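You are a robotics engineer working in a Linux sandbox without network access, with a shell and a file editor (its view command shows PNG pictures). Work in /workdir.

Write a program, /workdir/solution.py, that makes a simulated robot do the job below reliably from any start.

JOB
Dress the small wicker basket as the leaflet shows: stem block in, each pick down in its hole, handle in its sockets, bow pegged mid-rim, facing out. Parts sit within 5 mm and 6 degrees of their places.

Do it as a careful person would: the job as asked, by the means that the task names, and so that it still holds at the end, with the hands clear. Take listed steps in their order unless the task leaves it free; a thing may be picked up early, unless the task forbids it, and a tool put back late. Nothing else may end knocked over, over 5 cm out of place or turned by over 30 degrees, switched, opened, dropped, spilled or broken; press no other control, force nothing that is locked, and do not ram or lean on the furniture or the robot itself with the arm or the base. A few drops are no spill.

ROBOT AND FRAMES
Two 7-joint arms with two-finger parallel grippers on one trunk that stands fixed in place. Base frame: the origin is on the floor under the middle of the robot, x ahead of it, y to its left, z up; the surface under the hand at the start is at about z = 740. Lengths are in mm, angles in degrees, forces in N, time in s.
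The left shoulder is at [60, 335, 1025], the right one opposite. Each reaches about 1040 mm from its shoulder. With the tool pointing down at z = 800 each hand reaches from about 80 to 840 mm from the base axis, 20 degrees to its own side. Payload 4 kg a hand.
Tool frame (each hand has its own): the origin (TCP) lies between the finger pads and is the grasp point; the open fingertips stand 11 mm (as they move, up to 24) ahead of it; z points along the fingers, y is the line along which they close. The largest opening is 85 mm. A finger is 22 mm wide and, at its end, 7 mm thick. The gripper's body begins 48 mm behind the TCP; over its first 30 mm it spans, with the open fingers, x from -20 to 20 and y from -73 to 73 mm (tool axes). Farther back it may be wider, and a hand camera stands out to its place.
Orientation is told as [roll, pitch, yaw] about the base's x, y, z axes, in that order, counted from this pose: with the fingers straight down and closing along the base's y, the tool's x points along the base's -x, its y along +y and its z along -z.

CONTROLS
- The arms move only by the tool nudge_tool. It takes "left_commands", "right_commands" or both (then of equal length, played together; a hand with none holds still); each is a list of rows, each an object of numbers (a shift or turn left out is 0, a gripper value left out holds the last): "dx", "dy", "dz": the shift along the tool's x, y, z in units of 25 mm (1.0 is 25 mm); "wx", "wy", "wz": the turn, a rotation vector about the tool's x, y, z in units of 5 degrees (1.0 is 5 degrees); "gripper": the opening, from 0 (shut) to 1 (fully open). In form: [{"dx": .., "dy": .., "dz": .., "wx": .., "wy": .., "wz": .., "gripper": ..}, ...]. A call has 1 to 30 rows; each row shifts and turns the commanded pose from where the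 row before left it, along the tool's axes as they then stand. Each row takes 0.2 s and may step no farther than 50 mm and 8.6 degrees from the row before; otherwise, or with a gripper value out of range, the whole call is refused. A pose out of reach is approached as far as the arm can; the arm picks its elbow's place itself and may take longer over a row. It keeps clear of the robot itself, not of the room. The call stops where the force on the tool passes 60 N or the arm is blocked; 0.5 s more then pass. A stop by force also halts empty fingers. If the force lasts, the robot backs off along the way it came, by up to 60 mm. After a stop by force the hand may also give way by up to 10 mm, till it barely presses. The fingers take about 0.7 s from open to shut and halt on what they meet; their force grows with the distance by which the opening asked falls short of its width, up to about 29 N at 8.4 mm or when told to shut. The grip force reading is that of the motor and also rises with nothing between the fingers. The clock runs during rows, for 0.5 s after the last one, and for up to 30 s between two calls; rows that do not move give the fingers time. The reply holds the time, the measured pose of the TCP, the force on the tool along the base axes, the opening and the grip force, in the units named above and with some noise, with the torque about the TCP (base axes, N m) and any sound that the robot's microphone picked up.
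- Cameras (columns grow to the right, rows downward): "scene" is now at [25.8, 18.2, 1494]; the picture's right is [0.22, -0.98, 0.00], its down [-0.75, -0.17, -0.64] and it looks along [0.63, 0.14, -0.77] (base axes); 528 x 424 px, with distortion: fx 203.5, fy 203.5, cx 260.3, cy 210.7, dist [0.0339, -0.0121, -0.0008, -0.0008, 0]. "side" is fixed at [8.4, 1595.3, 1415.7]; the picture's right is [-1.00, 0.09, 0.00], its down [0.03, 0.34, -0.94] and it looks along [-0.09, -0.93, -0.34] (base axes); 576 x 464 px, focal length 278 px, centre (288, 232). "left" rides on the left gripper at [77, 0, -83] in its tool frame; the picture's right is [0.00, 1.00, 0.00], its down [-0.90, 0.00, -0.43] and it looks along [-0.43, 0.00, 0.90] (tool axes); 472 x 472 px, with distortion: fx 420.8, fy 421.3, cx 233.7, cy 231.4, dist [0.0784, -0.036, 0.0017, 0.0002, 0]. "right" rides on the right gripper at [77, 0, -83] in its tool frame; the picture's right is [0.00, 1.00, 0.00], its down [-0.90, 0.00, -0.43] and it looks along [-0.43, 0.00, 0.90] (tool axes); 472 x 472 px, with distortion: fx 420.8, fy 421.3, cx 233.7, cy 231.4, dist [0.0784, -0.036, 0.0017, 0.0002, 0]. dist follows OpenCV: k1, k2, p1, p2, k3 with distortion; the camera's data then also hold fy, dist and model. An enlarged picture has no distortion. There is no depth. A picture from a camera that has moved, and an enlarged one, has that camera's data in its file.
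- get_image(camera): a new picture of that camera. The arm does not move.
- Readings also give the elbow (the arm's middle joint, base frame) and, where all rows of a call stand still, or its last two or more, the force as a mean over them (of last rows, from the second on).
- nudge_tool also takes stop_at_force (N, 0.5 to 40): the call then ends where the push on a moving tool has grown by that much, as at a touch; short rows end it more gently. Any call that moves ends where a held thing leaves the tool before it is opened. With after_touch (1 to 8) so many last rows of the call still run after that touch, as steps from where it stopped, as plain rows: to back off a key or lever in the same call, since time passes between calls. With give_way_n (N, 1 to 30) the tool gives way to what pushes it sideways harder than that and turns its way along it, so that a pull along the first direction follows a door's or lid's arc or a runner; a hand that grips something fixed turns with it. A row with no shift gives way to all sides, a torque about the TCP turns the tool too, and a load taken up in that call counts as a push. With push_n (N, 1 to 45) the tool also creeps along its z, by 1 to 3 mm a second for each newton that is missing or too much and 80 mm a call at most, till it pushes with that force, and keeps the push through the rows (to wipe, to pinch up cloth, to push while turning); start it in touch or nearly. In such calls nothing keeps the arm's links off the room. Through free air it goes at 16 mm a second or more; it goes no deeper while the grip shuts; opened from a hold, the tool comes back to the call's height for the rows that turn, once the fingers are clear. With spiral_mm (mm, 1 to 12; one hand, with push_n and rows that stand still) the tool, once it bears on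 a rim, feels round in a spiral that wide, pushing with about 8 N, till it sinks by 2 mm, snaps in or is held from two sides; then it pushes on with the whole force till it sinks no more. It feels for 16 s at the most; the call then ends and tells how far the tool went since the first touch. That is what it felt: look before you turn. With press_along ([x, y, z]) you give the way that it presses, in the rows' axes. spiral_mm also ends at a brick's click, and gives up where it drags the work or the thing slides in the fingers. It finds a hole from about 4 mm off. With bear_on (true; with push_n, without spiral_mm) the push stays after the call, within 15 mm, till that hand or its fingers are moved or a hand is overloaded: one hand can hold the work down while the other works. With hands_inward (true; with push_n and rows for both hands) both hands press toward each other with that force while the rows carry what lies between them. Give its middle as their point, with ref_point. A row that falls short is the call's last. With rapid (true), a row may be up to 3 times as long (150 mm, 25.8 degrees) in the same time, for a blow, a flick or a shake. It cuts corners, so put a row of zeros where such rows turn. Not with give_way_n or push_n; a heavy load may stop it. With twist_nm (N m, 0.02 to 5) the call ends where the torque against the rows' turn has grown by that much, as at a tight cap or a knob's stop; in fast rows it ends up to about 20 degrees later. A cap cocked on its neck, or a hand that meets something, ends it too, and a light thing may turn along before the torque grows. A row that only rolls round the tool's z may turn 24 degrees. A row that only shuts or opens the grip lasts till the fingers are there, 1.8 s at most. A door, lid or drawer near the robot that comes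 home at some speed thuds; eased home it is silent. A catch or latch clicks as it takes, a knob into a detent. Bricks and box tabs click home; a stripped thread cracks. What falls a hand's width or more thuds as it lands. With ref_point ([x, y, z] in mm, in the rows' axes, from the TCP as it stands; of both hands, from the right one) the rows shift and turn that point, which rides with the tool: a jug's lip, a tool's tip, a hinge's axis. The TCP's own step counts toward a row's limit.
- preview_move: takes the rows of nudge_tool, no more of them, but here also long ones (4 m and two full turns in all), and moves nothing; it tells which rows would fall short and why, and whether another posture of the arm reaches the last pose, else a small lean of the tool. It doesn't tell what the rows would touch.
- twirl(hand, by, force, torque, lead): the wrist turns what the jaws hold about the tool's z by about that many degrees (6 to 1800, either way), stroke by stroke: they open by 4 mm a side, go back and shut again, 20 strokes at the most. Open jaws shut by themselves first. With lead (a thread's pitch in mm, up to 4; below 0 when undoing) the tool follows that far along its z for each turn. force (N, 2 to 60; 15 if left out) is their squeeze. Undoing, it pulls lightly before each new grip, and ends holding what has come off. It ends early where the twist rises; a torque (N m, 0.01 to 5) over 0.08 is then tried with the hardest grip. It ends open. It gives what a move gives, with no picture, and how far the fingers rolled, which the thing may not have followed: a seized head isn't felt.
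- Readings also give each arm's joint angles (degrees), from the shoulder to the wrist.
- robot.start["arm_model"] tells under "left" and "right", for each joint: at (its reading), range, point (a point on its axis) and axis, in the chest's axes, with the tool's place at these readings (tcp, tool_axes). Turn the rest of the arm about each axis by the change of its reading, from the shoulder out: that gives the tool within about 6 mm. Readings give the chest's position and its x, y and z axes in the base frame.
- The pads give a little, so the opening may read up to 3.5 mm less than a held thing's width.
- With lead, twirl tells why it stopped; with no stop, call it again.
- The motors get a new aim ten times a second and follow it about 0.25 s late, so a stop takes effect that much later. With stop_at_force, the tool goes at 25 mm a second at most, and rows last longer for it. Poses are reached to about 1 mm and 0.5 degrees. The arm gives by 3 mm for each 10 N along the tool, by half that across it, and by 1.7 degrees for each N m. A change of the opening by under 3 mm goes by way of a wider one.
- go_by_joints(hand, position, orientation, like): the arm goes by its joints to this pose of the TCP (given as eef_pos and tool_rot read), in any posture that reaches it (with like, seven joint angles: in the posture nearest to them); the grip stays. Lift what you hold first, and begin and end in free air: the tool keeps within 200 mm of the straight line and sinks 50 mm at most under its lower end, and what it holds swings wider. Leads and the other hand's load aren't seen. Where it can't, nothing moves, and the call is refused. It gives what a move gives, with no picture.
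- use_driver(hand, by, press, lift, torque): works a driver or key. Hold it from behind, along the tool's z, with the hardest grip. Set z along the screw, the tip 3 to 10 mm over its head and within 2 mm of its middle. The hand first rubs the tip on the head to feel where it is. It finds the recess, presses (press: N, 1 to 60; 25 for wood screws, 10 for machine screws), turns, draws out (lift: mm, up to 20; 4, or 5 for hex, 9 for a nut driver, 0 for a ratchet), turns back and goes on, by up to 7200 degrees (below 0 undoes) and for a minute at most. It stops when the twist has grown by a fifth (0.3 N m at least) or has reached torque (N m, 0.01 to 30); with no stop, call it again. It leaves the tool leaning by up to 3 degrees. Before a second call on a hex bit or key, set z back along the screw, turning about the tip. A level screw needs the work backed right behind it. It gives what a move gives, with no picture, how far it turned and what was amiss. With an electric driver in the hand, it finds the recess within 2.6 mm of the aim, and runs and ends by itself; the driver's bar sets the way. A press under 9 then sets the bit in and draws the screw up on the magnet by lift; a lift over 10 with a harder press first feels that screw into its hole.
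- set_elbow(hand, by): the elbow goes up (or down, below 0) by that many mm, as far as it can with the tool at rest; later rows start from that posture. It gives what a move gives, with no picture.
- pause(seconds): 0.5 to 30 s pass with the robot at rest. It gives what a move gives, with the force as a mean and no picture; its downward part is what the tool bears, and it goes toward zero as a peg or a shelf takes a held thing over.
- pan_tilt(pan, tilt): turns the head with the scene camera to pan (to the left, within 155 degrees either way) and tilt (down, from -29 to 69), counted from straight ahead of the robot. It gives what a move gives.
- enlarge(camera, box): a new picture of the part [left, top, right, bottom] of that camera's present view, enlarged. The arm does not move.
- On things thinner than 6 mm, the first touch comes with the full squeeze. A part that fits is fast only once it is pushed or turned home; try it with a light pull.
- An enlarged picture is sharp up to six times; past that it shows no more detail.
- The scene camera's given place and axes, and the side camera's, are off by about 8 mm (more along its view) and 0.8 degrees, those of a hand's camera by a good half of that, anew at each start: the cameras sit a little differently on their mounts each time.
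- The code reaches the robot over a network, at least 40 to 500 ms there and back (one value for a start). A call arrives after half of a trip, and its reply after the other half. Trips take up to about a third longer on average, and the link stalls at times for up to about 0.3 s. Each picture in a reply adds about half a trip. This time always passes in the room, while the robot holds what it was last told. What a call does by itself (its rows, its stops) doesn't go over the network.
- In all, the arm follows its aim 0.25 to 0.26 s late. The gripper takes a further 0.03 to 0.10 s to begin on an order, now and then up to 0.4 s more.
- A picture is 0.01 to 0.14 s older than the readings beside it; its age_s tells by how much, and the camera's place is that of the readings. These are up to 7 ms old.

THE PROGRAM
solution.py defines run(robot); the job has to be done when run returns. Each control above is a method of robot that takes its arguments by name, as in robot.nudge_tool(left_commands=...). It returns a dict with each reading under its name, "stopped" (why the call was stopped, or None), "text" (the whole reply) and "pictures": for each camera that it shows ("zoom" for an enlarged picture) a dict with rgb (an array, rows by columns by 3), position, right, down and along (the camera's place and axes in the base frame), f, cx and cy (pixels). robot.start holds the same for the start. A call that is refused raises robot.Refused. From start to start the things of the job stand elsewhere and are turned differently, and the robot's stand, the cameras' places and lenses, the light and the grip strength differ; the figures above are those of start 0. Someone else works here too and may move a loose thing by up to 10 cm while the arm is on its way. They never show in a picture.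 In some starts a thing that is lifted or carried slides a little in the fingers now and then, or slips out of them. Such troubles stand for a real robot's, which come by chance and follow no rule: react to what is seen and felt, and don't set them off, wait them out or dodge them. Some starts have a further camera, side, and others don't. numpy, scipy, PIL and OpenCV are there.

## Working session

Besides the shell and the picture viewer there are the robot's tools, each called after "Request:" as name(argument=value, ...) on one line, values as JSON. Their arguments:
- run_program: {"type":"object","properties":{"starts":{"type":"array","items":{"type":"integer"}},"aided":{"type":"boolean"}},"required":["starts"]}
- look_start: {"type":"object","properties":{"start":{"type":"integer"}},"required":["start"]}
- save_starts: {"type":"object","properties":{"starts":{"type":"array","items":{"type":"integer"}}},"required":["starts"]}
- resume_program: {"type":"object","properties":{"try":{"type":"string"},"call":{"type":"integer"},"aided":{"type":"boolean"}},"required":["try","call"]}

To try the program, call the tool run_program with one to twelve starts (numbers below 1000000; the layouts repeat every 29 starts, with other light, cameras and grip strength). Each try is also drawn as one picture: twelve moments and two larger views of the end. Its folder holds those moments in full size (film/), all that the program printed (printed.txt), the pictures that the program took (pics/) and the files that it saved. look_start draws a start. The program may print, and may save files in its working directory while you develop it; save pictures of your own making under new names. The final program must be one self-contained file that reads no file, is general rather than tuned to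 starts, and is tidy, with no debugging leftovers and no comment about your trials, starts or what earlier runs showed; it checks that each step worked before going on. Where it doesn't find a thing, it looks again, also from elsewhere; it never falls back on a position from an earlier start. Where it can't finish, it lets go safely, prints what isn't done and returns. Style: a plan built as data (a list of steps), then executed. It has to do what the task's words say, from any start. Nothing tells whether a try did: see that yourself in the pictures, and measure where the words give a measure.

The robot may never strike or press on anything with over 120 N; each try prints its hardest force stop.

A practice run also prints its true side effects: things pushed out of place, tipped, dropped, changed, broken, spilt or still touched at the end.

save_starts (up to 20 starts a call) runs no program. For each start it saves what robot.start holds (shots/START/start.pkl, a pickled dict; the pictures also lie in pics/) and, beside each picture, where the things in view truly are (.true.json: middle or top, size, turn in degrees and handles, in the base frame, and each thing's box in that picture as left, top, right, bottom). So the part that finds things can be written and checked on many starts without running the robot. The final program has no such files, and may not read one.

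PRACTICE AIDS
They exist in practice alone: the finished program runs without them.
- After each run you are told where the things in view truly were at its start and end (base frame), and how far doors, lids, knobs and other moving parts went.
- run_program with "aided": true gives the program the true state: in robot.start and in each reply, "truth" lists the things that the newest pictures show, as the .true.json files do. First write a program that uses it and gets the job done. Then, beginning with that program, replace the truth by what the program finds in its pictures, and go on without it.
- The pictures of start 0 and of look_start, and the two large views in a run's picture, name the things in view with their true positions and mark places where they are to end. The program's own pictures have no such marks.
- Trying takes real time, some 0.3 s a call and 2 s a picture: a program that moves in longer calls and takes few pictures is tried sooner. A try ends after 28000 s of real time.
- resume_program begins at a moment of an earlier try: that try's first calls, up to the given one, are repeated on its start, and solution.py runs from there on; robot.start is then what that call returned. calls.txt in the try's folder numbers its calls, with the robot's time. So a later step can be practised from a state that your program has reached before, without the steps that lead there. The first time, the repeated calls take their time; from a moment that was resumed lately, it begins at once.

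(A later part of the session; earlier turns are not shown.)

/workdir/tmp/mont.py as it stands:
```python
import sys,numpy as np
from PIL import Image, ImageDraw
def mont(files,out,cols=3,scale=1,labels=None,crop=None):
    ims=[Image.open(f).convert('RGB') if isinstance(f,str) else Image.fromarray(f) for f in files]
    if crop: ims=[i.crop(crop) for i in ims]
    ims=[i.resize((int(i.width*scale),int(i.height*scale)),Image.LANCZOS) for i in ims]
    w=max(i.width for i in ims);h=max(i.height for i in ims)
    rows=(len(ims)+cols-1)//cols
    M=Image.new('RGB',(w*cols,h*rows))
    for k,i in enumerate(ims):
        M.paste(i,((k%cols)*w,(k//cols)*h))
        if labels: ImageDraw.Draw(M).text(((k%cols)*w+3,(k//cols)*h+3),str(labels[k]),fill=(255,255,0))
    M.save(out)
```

View /workdir/tmp/a.png

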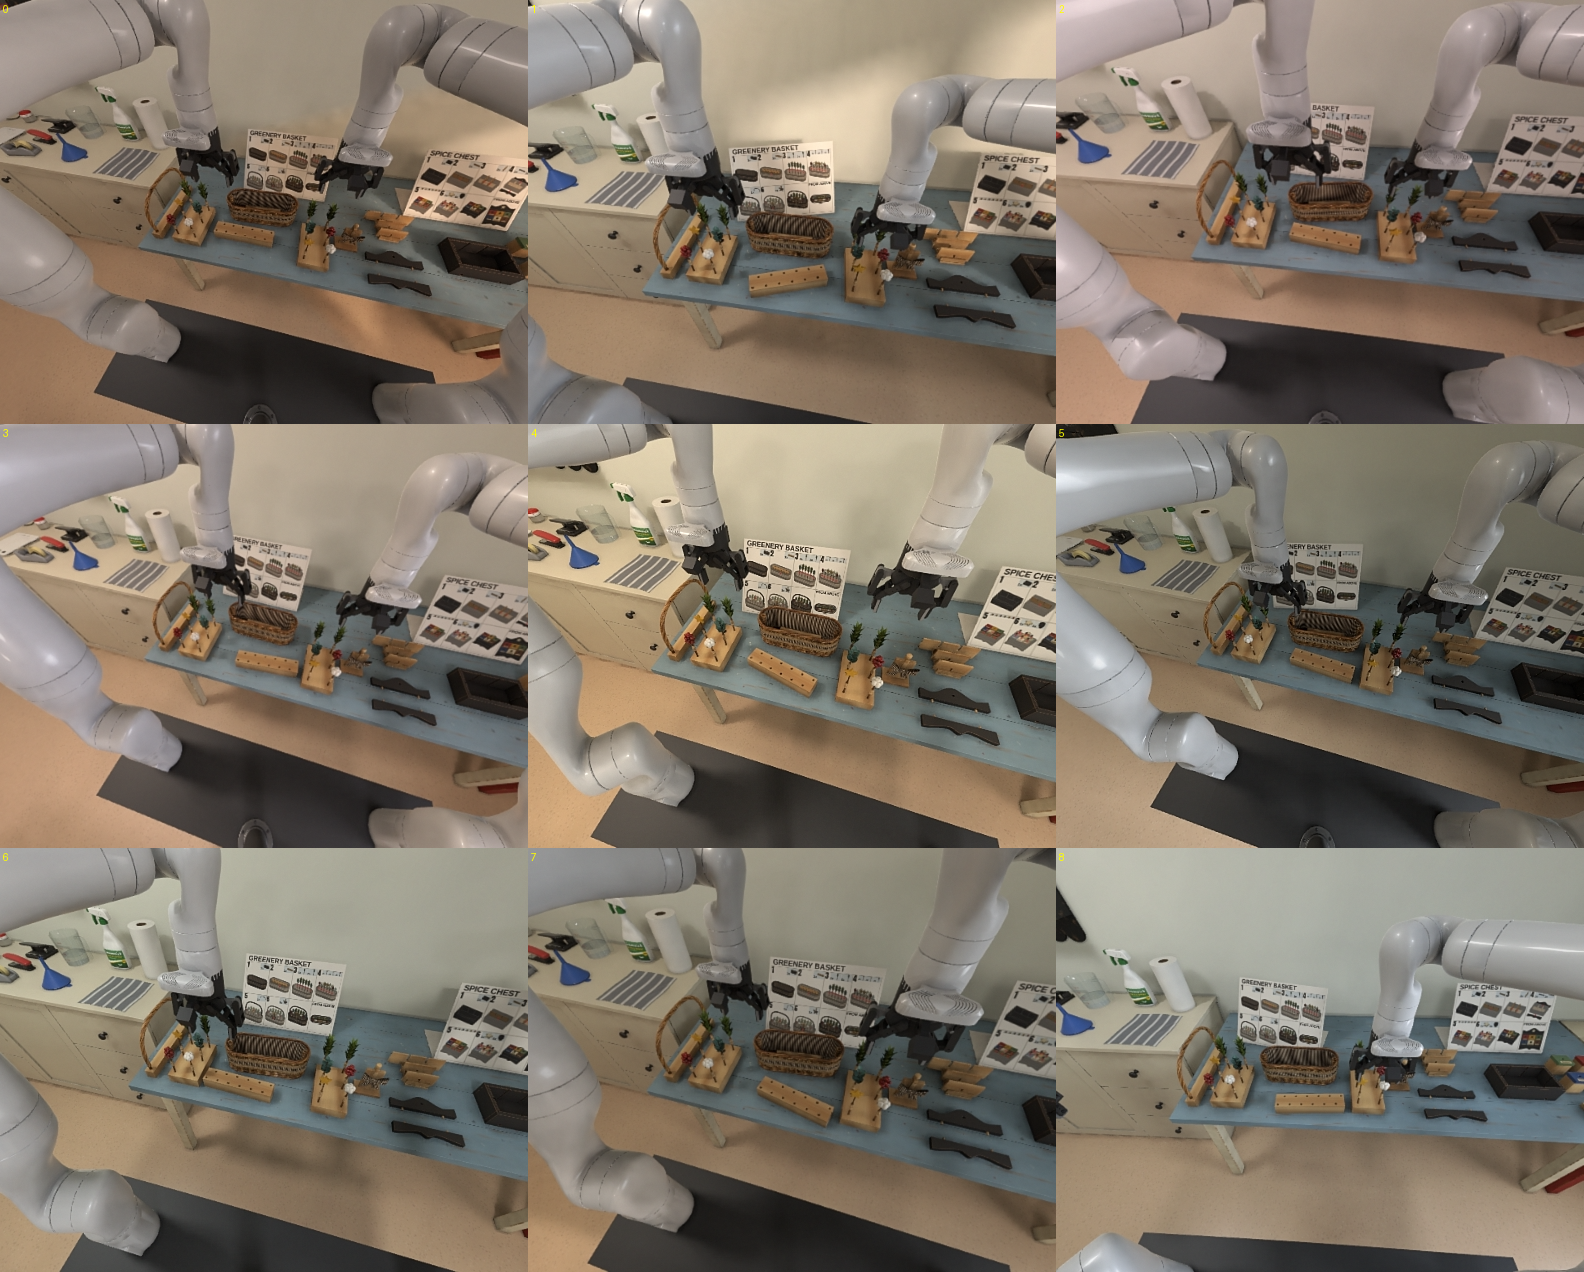

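```bash
cd /workdir; python3 -c "
import json,numpy as np
for i in range(29):
    t=json.load(open(f'shots/{i}/pics/000_scene.true.json'))['things']
    h=[x for x in t if 'handle' in x['name']][0]['centre']
    o=np.array([h[0]-555,h[1]-558])
    print(i,o,' '.join('%s(%d,%d|%d,%d)'%(x['name'][:2],x['centre'][0]-o[0],x['centre'][1]-o[1],x['yaw'],x['tilt']) for x in t if 'pick' in x['name']))
"
cat > solution.py <<'E'
import numpy as np
from PIL import Image
def run(robot):
    r=robot.enlarge(camera='scene',box=[240,120,340,210])
    print(r['text'])
    print({k:v for k,v in r['pictures']['zoom'].items() if k!='rgb'}, r['pictures']['zoom']['rgb'].shape)
    r=robot.enlarge(camera='scene',box=[140,160,220,250])
    r=robot.enlarge(camera='scene',box=[290,190,370,275])
    r=robot.enlarge(camera='scene',box=[210,175,305,260])
    r=robot.enlarge(camera='right',box=[40,160,180,280])
    r=robot.enlarge(camera='left',box=[0,150,330,400])
    r=robot.nudge_tool(left_commands=[{'dx':-1}]*1)
    print(r['text'])
    print(r.keys(), r['pictures'].keys())
E
```

```text
0 [0. 0.] re(495,-141|-90,1) co(420,383|-90,0) ye(421,-64|-90,1) ye(496,460|-90,1) co(420,-141|-90,0) re(421,459|-90,1) eu(494,383|-90,1) wi(569,-64|-90,1) wi(569,460|-90,1) wi(569,-140|-90,1) wi(569,385|-90,1) eu(494,-65|-90,1)
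1 [ 50. -50.] re(495,-141|-90,1) co(420,383|-90,0) ye(421,-64|-90,1) ye(496,460|-90,1) co(420,-141|-90,0) re(421,459|-90,1) eu(494,383|-90,1) wi(569,-64|-90,1) wi(569,460|-90,1) wi(569,-140|-90,1) wi(569,385|-90,1) eu(494,-65|-90,1)
2 [   0. -100.] re(495,-141|-90,1) co(420,383|-90,0) ye(421,-64|-90,1) ye(496,460|-90,1) co(420,-141|-90,0) re(421,459|-90,1) eu(494,383|-90,1) wi(569,-64|-90,1) wi(569,460|-90,1) wi(569,-140|-90,1) wi(569,385|-90,1) eu(494,-65|-90,1)
3 [0. 0.] re(495,-141|-90,1) co(420,383|-90,0) ye(421,-64|-90,1) ye(496,460|-90,1) co(420,-141|-90,0) re(421,459|-90,1) eu(494,383|-90,1) wi(569,-64|-90,1) wi(569,460|-90,1) wi(569,-140|-90,1) wi(569,385|-90,1) eu(494,-65|-90,1)
4 [0. 0.] re(495,-141|-90,1) co(420,383|-90,0) ye(421,-64|-90,1) ye(496,460|-90,1) co(420,-141|-90,0) re(421,459|-90,1) eu(494,383|-90,1) wi(569,-64|-90,1) wi(569,460|-90,1) wi(569,-140|-90,1) wi(569,385|-90,1) eu(494,-65|-90,1)
5 [0. 0.] re(495,-141|-90,1) co(420,383|-90,0) ye(421,-64|-90,1) ye(496,460|-90,1) co(420,-141|-90,0) re(421,459|-90,1) eu(494,383|-90,1) wi(569,-64|-90,1) wi(569,460|-90,1) wi(569,-140|-90,1) wi(569,385|-90,1) eu(494,-65|-90,1)
6 [100.   0.] re(495,-141|-90,1) co(420,383|-90,0) ye(421,-64|-90,1) ye(496,460|-90,1) co(420,-141|-90,0) re(421,459|-90,1) eu(494,383|-90,1) wi(569,-64|-90,1) wi(569,460|-90,1) wi(569,-140|-90,1) wi(569,385|-90,1) eu(494,-65|-90,1)
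7 [0. 0.] re(495,-141|-90,1) co(420,383|-90,0) ye(421,-64|-90,1) ye(496,460|-90,1) co(420,-141|-90,0) re(421,459|-90,1) eu(494,383|-90,1) wi(569,-64|-90,1) wi(569,460|-90,1) wi(569,-140|-90,1) wi(569,385|-90,1) eu(494,-65|-90,1)
8 [150. -50.] re(495,-141|-90,1) co(420,383|-90,0) ye(421,-64|-90,1) ye(496,460|-90,1) co(420,-141|-90,0) re(421,459|-90,1) eu(494,383|-90,1) wi(569,-64|-90,1) wi(569,460|-90,1) wi(569,-140|-90,1) wi(569,385|-90,1) eu(494,-65|-90,1)
9 [   0. -100.] re(495,-141|-90,1) co(420,383|-90,0) ye(421,-64|-90,1) ye(496,460|-90,1) co(420,-141|-90,0) re(421,459|-90,1) eu(494,383|-90,1) wi(569,-64|-90,1) wi(569,460|-90,1) wi(569,-140|-90,1) wi(569,385|-90,1) eu(494,-65|-90,1)
10 [0. 0.] re(495,-141|-90,1) co(420,383|-90,0) ye(421,-64|-90,1) ye(496,460|-90,1) co(420,-141|-90,0) re(421,460|-90,1) eu(494,383|-90,1) wi(569,-64|-90,1) wi(569,460|-90,1) wi(569,-139|-90,1) wi(569,385|-90,1) eu(494,-65|-90,1)
11 [0. 0.] re(495,-141|-90,1) co(420,383|-90,0) ye(421,-64|-90,1) ye(496,460|-90,1) co(420,-141|-90,0) re(421,459|-90,1) eu(494,383|-90,1) wi(569,-64|-90,1) wi(569,460|-90,1) wi(569,-140|-90,1) wi(569,385|-90,1) eu(494,-65|-90,1)
12 [0. 0.] re(495,-141|-90,1) co(420,383|-90,0) ye(421,-64|-90,1) ye(496,460|-90,1) co(420,-141|-90,0) re(421,459|-90,1) eu(494,383|-90,1) wi(569,-64|-90,1) wi(569,460|-90,1) wi(569,-140|-90,1) wi(569,385|-90,1) eu(494,-65|-90,1)
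13 [ 50. -50.] re(495,-141|-90,1) co(420,383|-90,0) ye(421,-64|-90,1) ye(496,460|-90,1) co(420,-141|-90,0) re(421,459|-90,1) eu(494,383|-90,1) wi(569,-64|-90,1) wi(569,460|-90,1) wi(569,-140|-90,1) wi(569,385|-90,1) eu(494,-65|-90,1)
14 [-50. -50.] re(495,-141|-90,1) co(420,383|-90,0) ye(421,-64|-90,1) ye(496,460|-90,1) co(420,-141|-90,0) re(421,459|-90,1) eu(494,383|-90,1) wi(569,-64|-90,1) wi(569,460|-90,1) wi(569,-140|-90,1) wi(569,385|-90,1) eu(494,-65|-90,1)
15 [0. 0.] re(495,-141|-90,1) co(420,383|-90,0) ye(421,-64|-90,1) ye(496,460|-90,1) co(420,-141|-90,0) re(421,460|-90,1) eu(494,383|-90,1) wi(569,-64|-90,1) wi(569,460|-90,1) wi(569,-139|-90,1) wi(569,385|-90,1) eu(494,-65|-90,1)
16 [0. 0.] re(495,-141|-90,1) co(420,383|-90,0) ye(421,-64|-90,1) ye(496,460|-90,1) co(420,-141|-90,0) re(421,459|-90,1) eu(494,383|-90,1) wi(569,-64|-90,1) wi(569,460|-90,1) wi(569,-140|-90,1) wi(569,385|-90,1) eu(494,-65|-90,1)
17 [100.   0.] re(495,-141|-90,1) co(420,383|-90,0) ye(421,-64|-90,1) ye(496,460|-90,1) co(420,-141|-90,0) re(421,459|-90,1) eu(494,383|-90,1) wi(569,-64|-90,1) wi(569,460|-90,1) wi(569,-140|-90,1) wi(569,385|-90,1) eu(494,-65|-90,1)
18 [0. 0.] re(495,-141|-90,1) co(420,383|-90,0) ye(421,-64|-90,1) ye(496,460|-90,1) co(420,-141|-90,0) re(421,459|-90,1) eu(494,383|-90,1) wi(569,-64|-90,1) wi(569,460|-90,1) wi(569,-140|-90,1) wi(569,385|-90,1) eu(494,-65|-90,1)
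19 [0. 0.] re(495,-141|-90,1) co(420,383|-90,0) ye(421,-64|-90,1) ye(496,460|-90,1) co(420,-141|-90,0) re(421,460|-90,1) eu(494,383|-90,1) wi(569,-64|-90,1) wi(569,460|-90,1) wi(569,-139|-90,1) wi(569,385|-90,1) eu(494,-65|-90,1)
20 [0. 0.] re(495,-141|-90,1) co(420,383|-90,0) ye(421,-64|-90,1) ye(496,460|-90,1) co(420,-141|-90,0) re(421,459|-90,1) eu(494,383|-90,1) wi(569,-64|-90,1) wi(569,460|-90,1) wi(569,-140|-90,1) wi(569,385|-90,1) eu(494,-65|-90,1)
21 [100.   0.] re(495,-141|-90,1) co(420,383|-90,0) ye(421,-64|-90,1) ye(496,460|-90,1) co(420,-141|-90,0) re(421,459|-90,1) eu(494,383|-90,1) wi(569,-64|-90,1) wi(569,460|-90,1) wi(569,-140|-90,1) wi(569,385|-90,1) eu(494,-65|-90,1)
22 [ 50. -50.] re(495,-141|-90,1) co(420,383|-90,0) ye(421,-64|-90,1) ye(496,460|-90,1) co(420,-141|-90,0) re(421,460|-90,1) eu(494,383|-90,1) wi(569,-64|-90,1) wi(569,460|-90,1) wi(569,-139|-90,1) wi(569,385|-90,1) eu(494,-65|-90,1)
23 [   0. -100.] re(495,-141|-90,1) co(420,383|-90,0) ye(421,-64|-90,1) ye(496,460|-90,1) co(420,-141|-90,0) re(421,459|-90,1) eu(494,383|-90,1) wi(569,-64|-90,1) wi(569,460|-90,1) wi(569,-140|-90,1) wi(569,385|-90,1) eu(494,-65|-90,1)
24 [-100. -100.] re(495,-141|-90,1) co(420,383|-90,0) ye(421,-64|-90,1) ye(496,460|-90,1) co(420,-141|-90,0) re(421,459|-90,1) eu(494,383|-90,1) wi(569,-64|-90,1) wi(569,460|-90,1) wi(569,-140|-90,1) wi(569,385|-90,1) eu(494,-65|-90,1)
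25 [0. 0.] re(495,-141|-90,1) co(420,383|-90,0) ye(421,-64|-90,1) ye(496,460|-90,1) co(420,-141|-90,0) re(421,459|-90,1) eu(494,383|-90,1) wi(569,-64|-90,1) wi(569,460|-90,1) wi(569,-140|-90,1) wi(569,385|-90,1) eu(494,-65|-90,1)
26 [100.   0.] re(495,-141|-90,1) co(420,383|-90,0) ye(421,-64|-90,1) ye(496,460|-90,1) co(420,-141|-90,0) re(421,459|-90,1) eu(494,383|-90,1) wi(569,-64|-90,1) wi(569,460|-90,1) wi(569,-140|-90,1) wi(569,385|-90,1) eu(494,-65|-90,1)
27 [   0. -100.] re(495,-141|-90,1) co(420,383|-90,0) ye(421,-64|-90,1) ye(496,460|-90,1) co(420,-141|-90,0) re(421,459|-90,1) eu(494,383|-90,1) wi(569,-64|-90,1) wi(569,460|-90,1) wi(569,-140|-90,1) wi(569,385|-90,1) eu(494,-65|-90,1)
28 [0. 0.] re(495,-141|-90,1) co(420,383|-90,0) ye(421,-64|-90,1) ye(496,460|-90,1) co(420,-141|-90,0) re(421,459|-90,1) eu(494,383|-90,1) wi(569,-64|-90,1) wi(569,460|-90,1) wi(569,-140|-90,1) wi(569,385|-90,1) eu(494,-65|-90,1)
```

Request:
run_program(starts=[0], aided=true)

```text
start 0: the program ran to its end; ended at 2 s after 7 calls; force stops 0; side effects: none; picture: runs/003_start0/film.png
truly, at the start (base frame, mm): small wicker basket middle [623.0, 144.0, 795.0], turned -87.0 degrees; drilled stem block middle [488.0, 193.0, 762.0], turned -90.0 degrees; red berry pick middle [495.0, -141.0, 827.0], turned -90.0 degrees; cotton boll pick middle [420.0, 383.0, 825.0], turned -90.0 degrees; yellow star pick middle [421.0, -64.0, 833.0], turned -90.0 degrees; yellow star pick middle [496.0, 460.0, 833.0], turned -90.0 degrees; cotton boll pick middle [420.0, -141.0, 825.0], turned -90.0 degrees; red berry pick middle [421.0, 459.0, 827.0], turned -90.0 degrees; eucalyptus pick middle [494.0, 383.0, 835.0], turned -90.0 degrees; willow leaf pick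 middle [569.0, -64.0, 853.0], turned -90.0 degrees; willow leaf pick middle [569.0, 460.0, 853.0], turned -90.0 degrees; willow leaf pick middle [569.0, -140.0, 853.0], turned -90.0 degrees; willow leaf pick middle [569.0, 385.0, 853.0], turned -90.0 degrees; eucalyptus pick middle [494.0, -65.0, 835.0], turned -90.0 degrees; twisted basket handle middle [555.0, 558.0, 849.0], turned 0.0 degrees; pegged gingham bow middle [539.0, -238.0, 826.0], turned -90.0 degrees
truly, at the end (base frame, mm): small wicker basket middle [623.0, 144.0, 795.0], turned -87.0 degrees; drilled stem block middle [488.0, 193.0, 762.0], turned -90.0 degrees; red berry pick middle [495.0, -141.0, 827.0], turned -90.0 degrees; cotton boll pick middle [420.0, 383.0, 825.0], turned -90.0 degrees; yellow star pick middle [421.0, -64.0, 833.0], turned -90.0 degrees; yellow star pick middle [496.0, 460.0, 833.0], turned -90.0 degrees; cotton boll pick middle [420.0, -141.0, 825.0], turned -90.0 degrees; red berry pick middle [421.0, 459.0, 827.0], turned -90.0 degrees; eucalyptus pick middle [494.0, 383.0, 835.0], turned -90.0 degrees; willow leaf pick middle [569.0, -64.0, 853.0], turned -90.0 degrees; willow leaf pick middle [569.0, 460.0, 853.0], turned -90.0 degrees; willow leaf pick middle [569.0, -140.0, 853.0], turned -90.0 degrees; willow leaf pick middle [569.0, 385.0, 853.0], turned -90.0 degrees; eucalyptus pick middle [494.0, -65.0, 835.0], turned -90.0 degrees; twisted basket handle middle [555.0, 558.0, 849.0], turned 0.0 degrees; pegged gingham bow middle [539.0, -238.0, 826.0], turned -90.0 degrees
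4.75 times; it has an f, cx and cy of its own
{'position': array([  25.8,   18.2, 1494. ]), 'right': array([ 0.2165, -0.9763,  0.    ]), 'down': array([-0.7474, -0.1657, -0.6434]), 'along': array([ 0.6281,  0.1393, -0.7655]), 'f': 967.6, 'cx': 123.3, 'cy': 428.0, 'age_s': 0.084} (425, 528, 3)
time_s: 2.4
left_eef_pos: [422.7, 231.0, 1143.4]
left_tool_rot: [0.0, 0.1, 0.0]
left_wrist_force: [0.3, -0.9, -0.1]
left_moment: [0.01, 0.02, 0.0]
left_gripper_width: 85.1
left_grasp_force: 0.1
left_joint angles: [1.3, 9.3, -17.0, 78.8, 2.7, 92.3, 162.1]
left_elbow: [125.0, 335.9, 1440.1]
right_eef_pos: [448.1, -102.2, 1122.6]
right_tool_rot: [0.0, 0.0, 0.0]
right_wrist_force: [0.1, 0.2, -0.3]
right_moment: [-0.01, 0.0, 0.02]
right_gripper_width: 85.4
right_grasp_force: 0.1
right_joint angles: [15.7, 20.5, -22.9, 68.9, 7.9, 92.1, 143.0]
right_elbow: [199.9, -296.2, 1419.4]
left joints allow a turn about the tool's z of: [10.0, -340.0]
chest position: [0.1, -0.1, 1024.7]
chest axes: [[1.0, 0.0, 0.0], [0.0, 1.0, 0.0], [0.0, 0.0, 1.0]]
head pan, tilt: [12.5, 50.0]
dict_keys(['stopped', 'text', 'time_s', 'left_eef_pos', 'left_tool_rot', 'left_wrist_force', 'left_moment', 'left_gripper_width', 'left_grasp_force', 'left_joint angles', 'left_elbow', 'right_eef_pos', 'right_tool_rot', 'right_wrist_force', 'right_moment', 'right_gripper_width', 'right_grasp_force', 'right_joint angles', 'right_elbow', "left joints allow a turn about the tool's z of", 'chest position', 'chest axes', 'head pan, tilt', 'truth', 'pictures']) dict_keys([])
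```

```bash
cd /workdir; ls -R runs/003_start0; cat runs/003_start0/calls.txt; python3 -c "
import sys,glob;sys.path.insert(0,'tmp')
from mont import mont
f=sorted(glob.glob('runs/003_start0/pics/*zoom*.png'))
mont(f,'tmp/a.png',3,1,f)
"
```

```text
runs/003_start0:
calls.txt
film
film.png
pics
printed.txt
solution.py

runs/003_start0/film:
00_0s.png
01_0s.png
02_0s.png
03_0s.png
04_0s.png
05_0s.png
06_2s.png
07_2s.png
08_2s.png
09_2s.png
10_2s.png
11_2s.png

runs/003_start0/pics:
000_left.json
000_left.png
000_right.json
000_right.png
000_scene.json
000_scene.png
000_side.json
000_side.png
001_zoom.json
001_zoom.png
002_zoom.json
002_zoom.png
003_zoom.json
003_zoom.png
004_zoom.json
004_zoom.png
005_zoom.json
005_zoom.png
006_zoom.json
006_zoom.png
1 0.2 s enlarge
2 0.4 s enlarge
3 0.7 s enlarge
4 0.9 s enlarge
5 1.2 s enlarge
6 1.4 s enlarge
7 2.4 s nudge_tool
```

View /workdir/tmp/a.png

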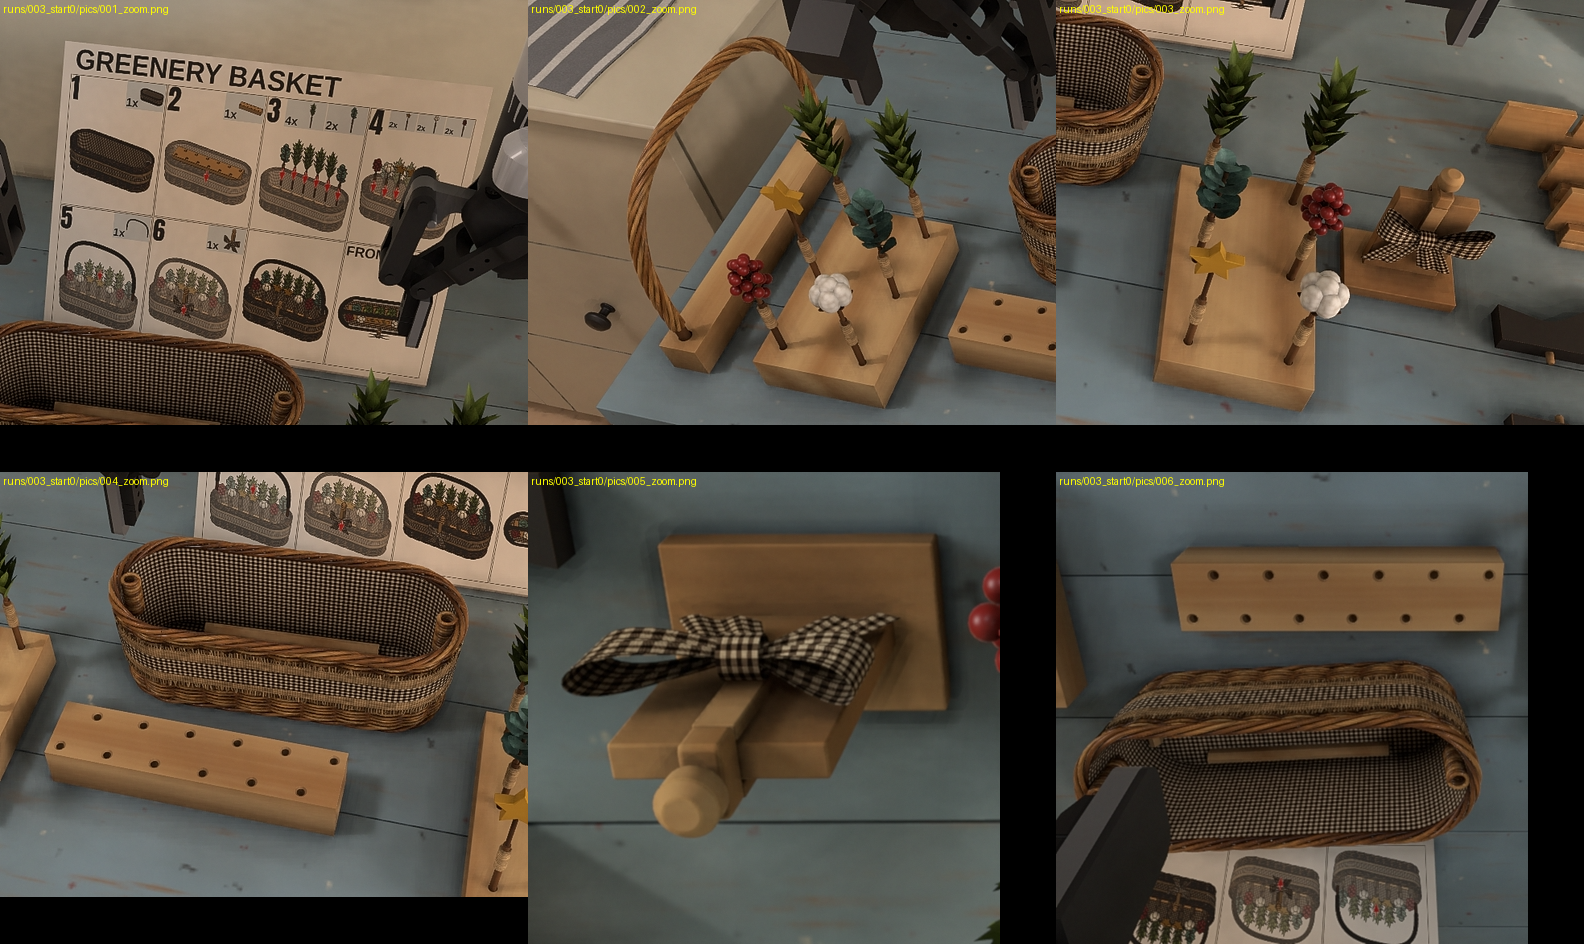

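View /workdir/runs/003_start0/film.png

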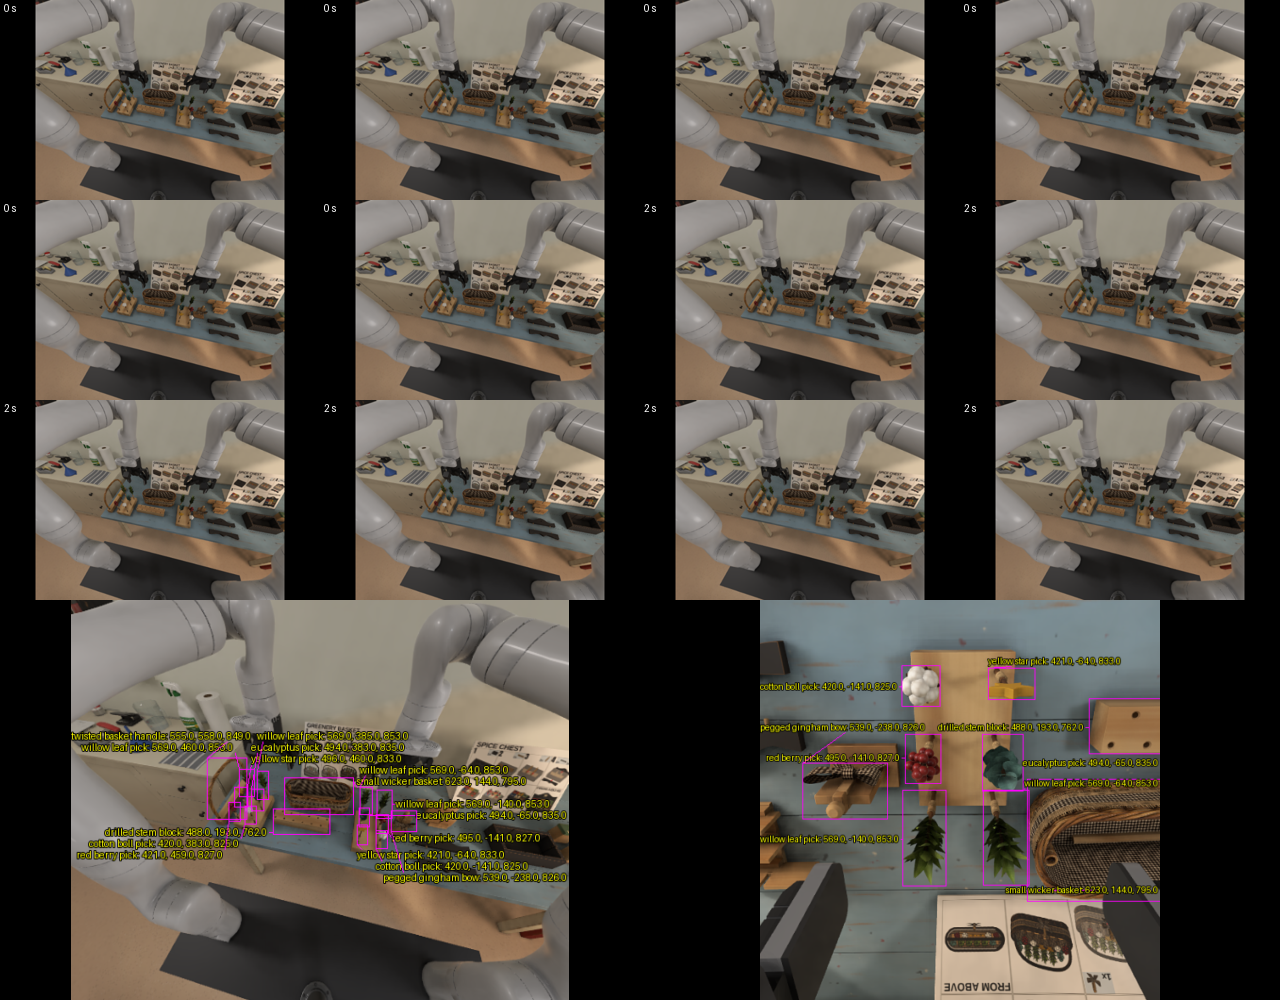

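```bash
cd /workdir; mkdir -p dev; cat > dev/lib0.py <<'E'
import json, pickle
import numpy as np
import cv2
from scipy.spatial.transform import Rotation as Rot
R0=np.diag([-1.,1.,-1.])
def rpy(r,p,y): return Rot.from_euler('xyz',[r,p,y],degrees=True).as_matrix()@R0
def to_rpy(R): return Rot.from_matrix(R@R0.T).as_euler('xyz',degrees=True)
class Bot:
    def __init__(s,robot):
        s.r=robot; s.last=robot.start; s.log=[]
    def upd(s,r):
        if 'left_eef_pos' in r: s.last=r
        return r
    def pose(s,h): return np.array(s.last[h+'_eef_pos'],float), rpy(*s.last[h+'_tool_rot'])
    def rows(s,p0,Ra,p1,Rb,step=40,astep=8,grip=None):
        rv=Rot.from_matrix(Ra.T@Rb).as_rotvec()
        n=int(max(1,np.ceil(np.linalg.norm(p1-p0)/step),np.ceil(np.degrees(np.linalg.norm(rv))/astep)))
        out=[];R=Ra
        for i in range(n):
            d=R.T@(p1-p0)/n/25; w=np.degrees(rv)/n/5
            row=dict(dx=d[0],dy=d[1],dz=d[2],wx=w[0],wy=w[1],wz=w[2])
            row={k:float(v) for k,v in row.items()}
            if grip is not None: row['gripper']=grip
            out.append(row); R=R@Rot.from_rotvec(rv/n).as_matrix()
        return out
    def move(s,h,p=None,R=None,step=40,astep=8,grip=None,**kw):
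        p0,Ra=s.pose(h)
        p=p0 if p is None else np.array(p,float); R=Ra if R is None else R
        rows=s.rows(p0,Ra,p,R,step,astep,grip)
        for i in range(0,len(rows),30):
            r=s.upd(s.r.nudge_tool(**{h+'_commands':rows[i:i+30]},**kw))
            if r['stopped']: break
        q,Rq=s.pose(h)
        print(h,'to',np.round(p,1),np.round(to_rpy(R),1),'err',np.round(q-p,1),round(np.degrees(Rot.from_matrix(R.T@Rq).magnitude()),1),'F',r[h+'_wrist_force'],'w',r[h+'_gripper_width'],'J',r[h+'_joint angles'],r['stopped'] or '')
        return r
    def grip(s,h,g):
        r=s.upd(s.r.nudge_tool(**{h+'_commands':[{'gripper':g}]}))
        print(h,'grip',g,r[h+'_gripper_width'],r[h+'_grasp_force'],r[h+'_wrist_force'],r['stopped'] or '')
        return r
    def pic(s,c,box=None):
        r=s.r.get_image(camera=c) if box is None else s.r.enlarge(camera=c,box=[int(v) for v in box])
        s.upd(r)
        p=r['pictures'][c if box is None else 'zoom']
        s.log.append(dict(cam=c,box=box,pic=p,pose={h:s.pose(h) for h in('left','right')},truth=r.get('truth')))
        return p
    def save(s): pickle.dump(s.log,open('log.pkl','wb'))
CAM_P=np.array([77.,0,-83]); CAM_A=np.array([-0.4292,0,0.9032])
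def view_pose(target,dist,R):
    return np.array(target,float)-R@(CAM_P+CAM_A*dist)
E
cat > dev/e1.py <<'E'
def run(robot):
    b=Bot(robot)
    print(robot.start['truth'][0])
    # leaflet
    R=rpy(0,-30,0)
    b.move('right',[400,-330,1150])
    b.move('left',view_pose([800,150,850],430,R),R)
    b.pic('left')
    for box in ([100,100,240,240],[230,100,370,240],[100,220,240,360],[230,220,370,360]):
        b.pic('left',box)
    b.pic('scene',[240,120,340,210])
    # basket from above
    R=rpy(0,25.4,0)
    b.move('left',view_pose([623+40,144,800],400,R),R)
    b.pic('left')
    b.pic('left',[40,100,240,300]);b.pic('left',[230,100,430,300])
    b.save()
E
cat dev/lib0.py dev/e1.py > solution.py
```

```text
(no output)
```

Request:
run_program(starts=[0], aided=true)

```text
start 0: the program ran to its end; ended at 9 s after 12 calls; force stops 0; side effects: none; picture: runs/004_start0/film.png
truly, at the start (base frame, mm): small wicker basket middle [623.0, 144.0, 795.0], turned -87.0 degrees; drilled stem block middle [488.0, 193.0, 762.0], turned -90.0 degrees; red berry pick middle [495.0, -141.0, 827.0], turned -90.0 degrees; cotton boll pick middle [420.0, 383.0, 825.0], turned -90.0 degrees; yellow star pick middle [421.0, -64.0, 833.0], turned -90.0 degrees; yellow star pick middle [496.0, 460.0, 833.0], turned -90.0 degrees; cotton boll pick middle [420.0, -141.0, 825.0], turned -90.0 degrees; red berry pick middle [421.0, 459.0, 827.0], turned -90.0 degrees; eucalyptus pick middle [494.0, 383.0, 835.0], turned -90.0 degrees; willow leaf pick middle [569.0, -64.0, 853.0], turned -90.0 degrees; willow leaf pick middle [569.0, 460.0, 853.0], turned -90.0 degrees; willow leaf pick middle [569.0, -140.0, 853.0], turned -90.0 degrees; willow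 leaf pick middle [569.0, 385.0, 853.0], turned -90.0 degrees; eucalyptus pick middle [494.0, -65.0, 835.0], turned -90.0 degrees; twisted basket handle middle [555.0, 558.0, 849.0], turned 0.0 degrees; pegged gingham bow middle [539.0, -238.0, 826.0], turned -90.0 degrees
truly, at the end (base frame, mm): small wicker basket middle [623.0, 144.0, 795.0], turned -87.0 degrees; drilled stem block middle [488.0, 193.0, 762.0], turned -90.0 degrees; red berry pick middle [495.0, -141.0, 827.0], turned -90.0 degrees; cotton boll pick middle [420.0, 383.0, 825.0], turned -90.0 degrees; yellow star pick middle [421.0, -64.0, 833.0], turned -90.0 degrees; yellow star pick middle [496.0, 460.0, 833.0], turned -90.0 degrees; cotton boll pick middle [420.0, -141.0, 825.0], turned -90.0 degrees; red berry pick middle [421.0, 459.0, 827.0], turned -90.0 degrees; eucalyptus pick middle [494.0, 383.0, 835.0], turned -90.0 degrees; willow leaf pick middle [569.0, -64.0, 853.0], turned -90.0 degrees; willow leaf pick middle [569.0, 460.0, 853.0], turned -90.0 degrees; willow leaf pick middle [569.0, -140.0, 853.0], turned -90.0 degrees; willow leaf pick middle [569.0, 385.0, 853.0], turned -90.0 degrees; eucalyptus pick middle [494.0, -65.0, 835.0], turned -90.0 degrees; twisted basket handle middle [555.0, 558.0, 849.0], turned 0.0 degrees; pegged gingham bow middle [539.0, -238.0, 826.0], turned -90.0 degrees
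{'name': 'small wicker basket', 'centre': [623.0, 144.0, 795.0], 'size': [319.0, 123.0, 110.0], 'yaw': -87.0, 'tilt': 0, 'foot_top_z': [740.0, 850.0]}
right to [ 400. -330. 1150.] [0. 0. 0.] err [ 0.3 -1.1 -0.1] 0.1 F [-0.8, 0.8, 0.0] w 85.4 J [-40.8, 6.5, -45.8, 82.7, 4.6, 92.7, 175.3] 
left to [ 554.2  150.  1060.7] [  0. -30.   0.] err [ 0.4 -0.7 -1.8] 0.3 F [0.7, 1.2, -0.3] w 85.1 J [13.3, 13.5, -18.1, 97.1, 26.0, 46.4, 136.0] 
left to [ 696.8  144.  1092. ] [ 0.  25.4  0. ] err [-54.8   2.3 -10.5] 21.8 F [0.7, 0.1, -0.3] w 85.1 J [14.6, 53.3, -16.3, 16.6, 12.4, 114.1, 160.0]
```

```bash
cd /workdir; cat > tmp/show.py <<'E'
import sys,glob,re
sys.path.insert(0,'/workdir/tmp')
from mont import mont
# show.py run cols scale [idx...]
run=sys.argv[1]
d=sorted(glob.glob(f'/workdir/runs/{run}*'))[0] if run!='last' else sorted(glob.glob('/workdir/runs/*'))[-1]
cols=int(sys.argv[2]);sc=float(sys.argv[3])
f=[x for x in sorted(glob.glob(d+'/pics/*.png')) if '/000_' not in x]
if len(sys.argv)>4:
    sel=[]
    for a in sys.argv[4:]:
        if ':' in a:
            lo,hi=a.split(':'); sel+=f[int(lo) if lo else None:int(hi) if hi else None]
        else: sel.append(f[int(a)])
    labs=[f'{f.index(x)} '+x.split('/')[-1] for x in sel]; f=sel
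else: labs=[f'{i} '+x.split('/')[-1] for i,x in enumerate(f)]
mont(f,'/workdir/tmp/a.png',cols,sc,labs); print(d,len(f))
E
python3 tmp/show.py 004 3 1; ls runs/004*
```

```text
/workdir/runs/004_start0 9
calls.txt
film
film.png
log.pkl
pics
printed.txt
solution.py
```

View /workdir/tmp/a.png

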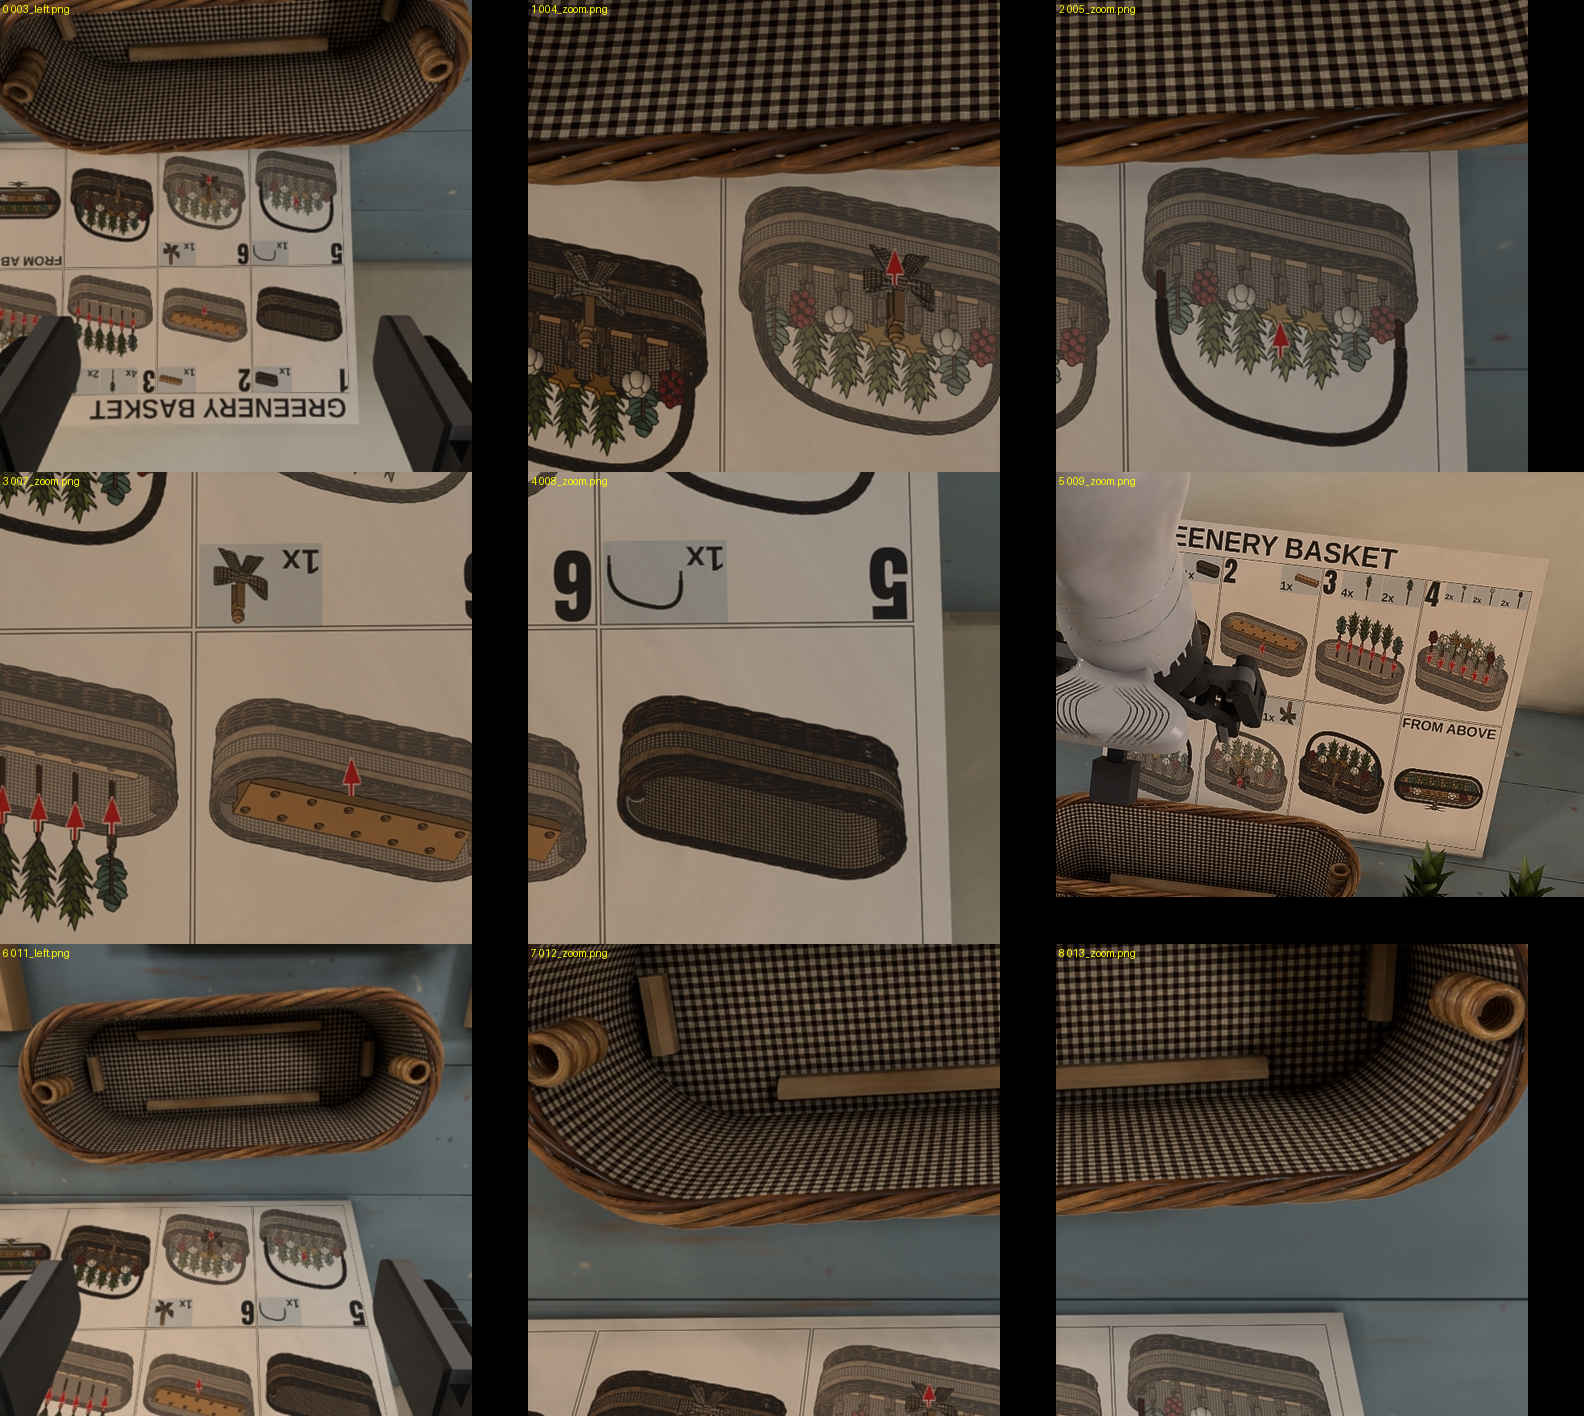

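```bash
cd /workdir; cat >> dev/lib0.py <<'E'
def project(p,X):
    X=np.atleast_2d(np.array(X,float))-p['position']
    x=X@p['right']/(X@p['along']); y=X@p['down']/(X@p['along'])
    if 'dist' in p:
        k1,k2,p1,p2,k3=p['dist']; r2=x*x+y*y; g=1+k1*r2+k2*r2*r2+k3*r2**3
        x,y=x*g+2*p1*x*y+p2*(r2+2*x*x),y*g+p1*(r2+2*y*y)+2*p2*x*y
    return np.c_[p['cx']+p['f']*x,p['cy']+p.get('fy',p['f'])*y]
def zoom_at(b,c,full,X,half):
    u,v=project(full,X)[0]; H,W=full['rgb'].shape[:2]
    u=np.clip(u,half,W-half);v=np.clip(v,half,H-half)
    return b.pic(c,[u-half,v-half,u+half,v+half])
E
cat > dev/e2.py <<'E'
def run(robot):
    b=Bot(robot)
    R=rpy(0,-30,0)
    b.move('right',[400,-330,1150])
    b.move('left',view_pose([830,60,830],400,R),R)
    f=b.pic('left')
    for box in ([130,130,270,270],[130,240,270,380],[240,240,380,380]):
        b.pic('left',box)
    # block from above
    R=rpy(0,15,0)
    b.move('left',view_pose([488,193,785],300,R),R)
    f=b.pic('left')
    b.move('left',[400,400,1150],rpy(0,0,0))
    # picks from the side with right hand looking +y
    R=rpy(0,-40,90)
    b.move('right',[450,-330,1100],rpy(0,0,90))
    b.move('right',view_pose([495,-141,850],330,R)+[0,0,40],R)
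    f=b.pic('right')
    for X in ([420,-141,845],[495,-141,845],[569,-140,860]):
        zoom_at(b,'right',f,X,110)
    b.move('right',[450,-330,1100],rpy(0,0,0))
    R=rpy(0,-40,-90)
    b.move('left',[450,200,1100],rpy(0,0,-90))
    b.move('left',view_pose([495,-64,850],330,R)+[0,0,30],R)
    f=b.pic('left')
    for X in ([420,-64,845],[495,-64,845],[569,-64,860]):
        zoom_at(b,'left',f,X,110)
    b.pic('side',[100,150,260,310])
    b.save()
E
cat dev/lib0.py dev/e2.py > solution.py
```

```text
(no output)
```

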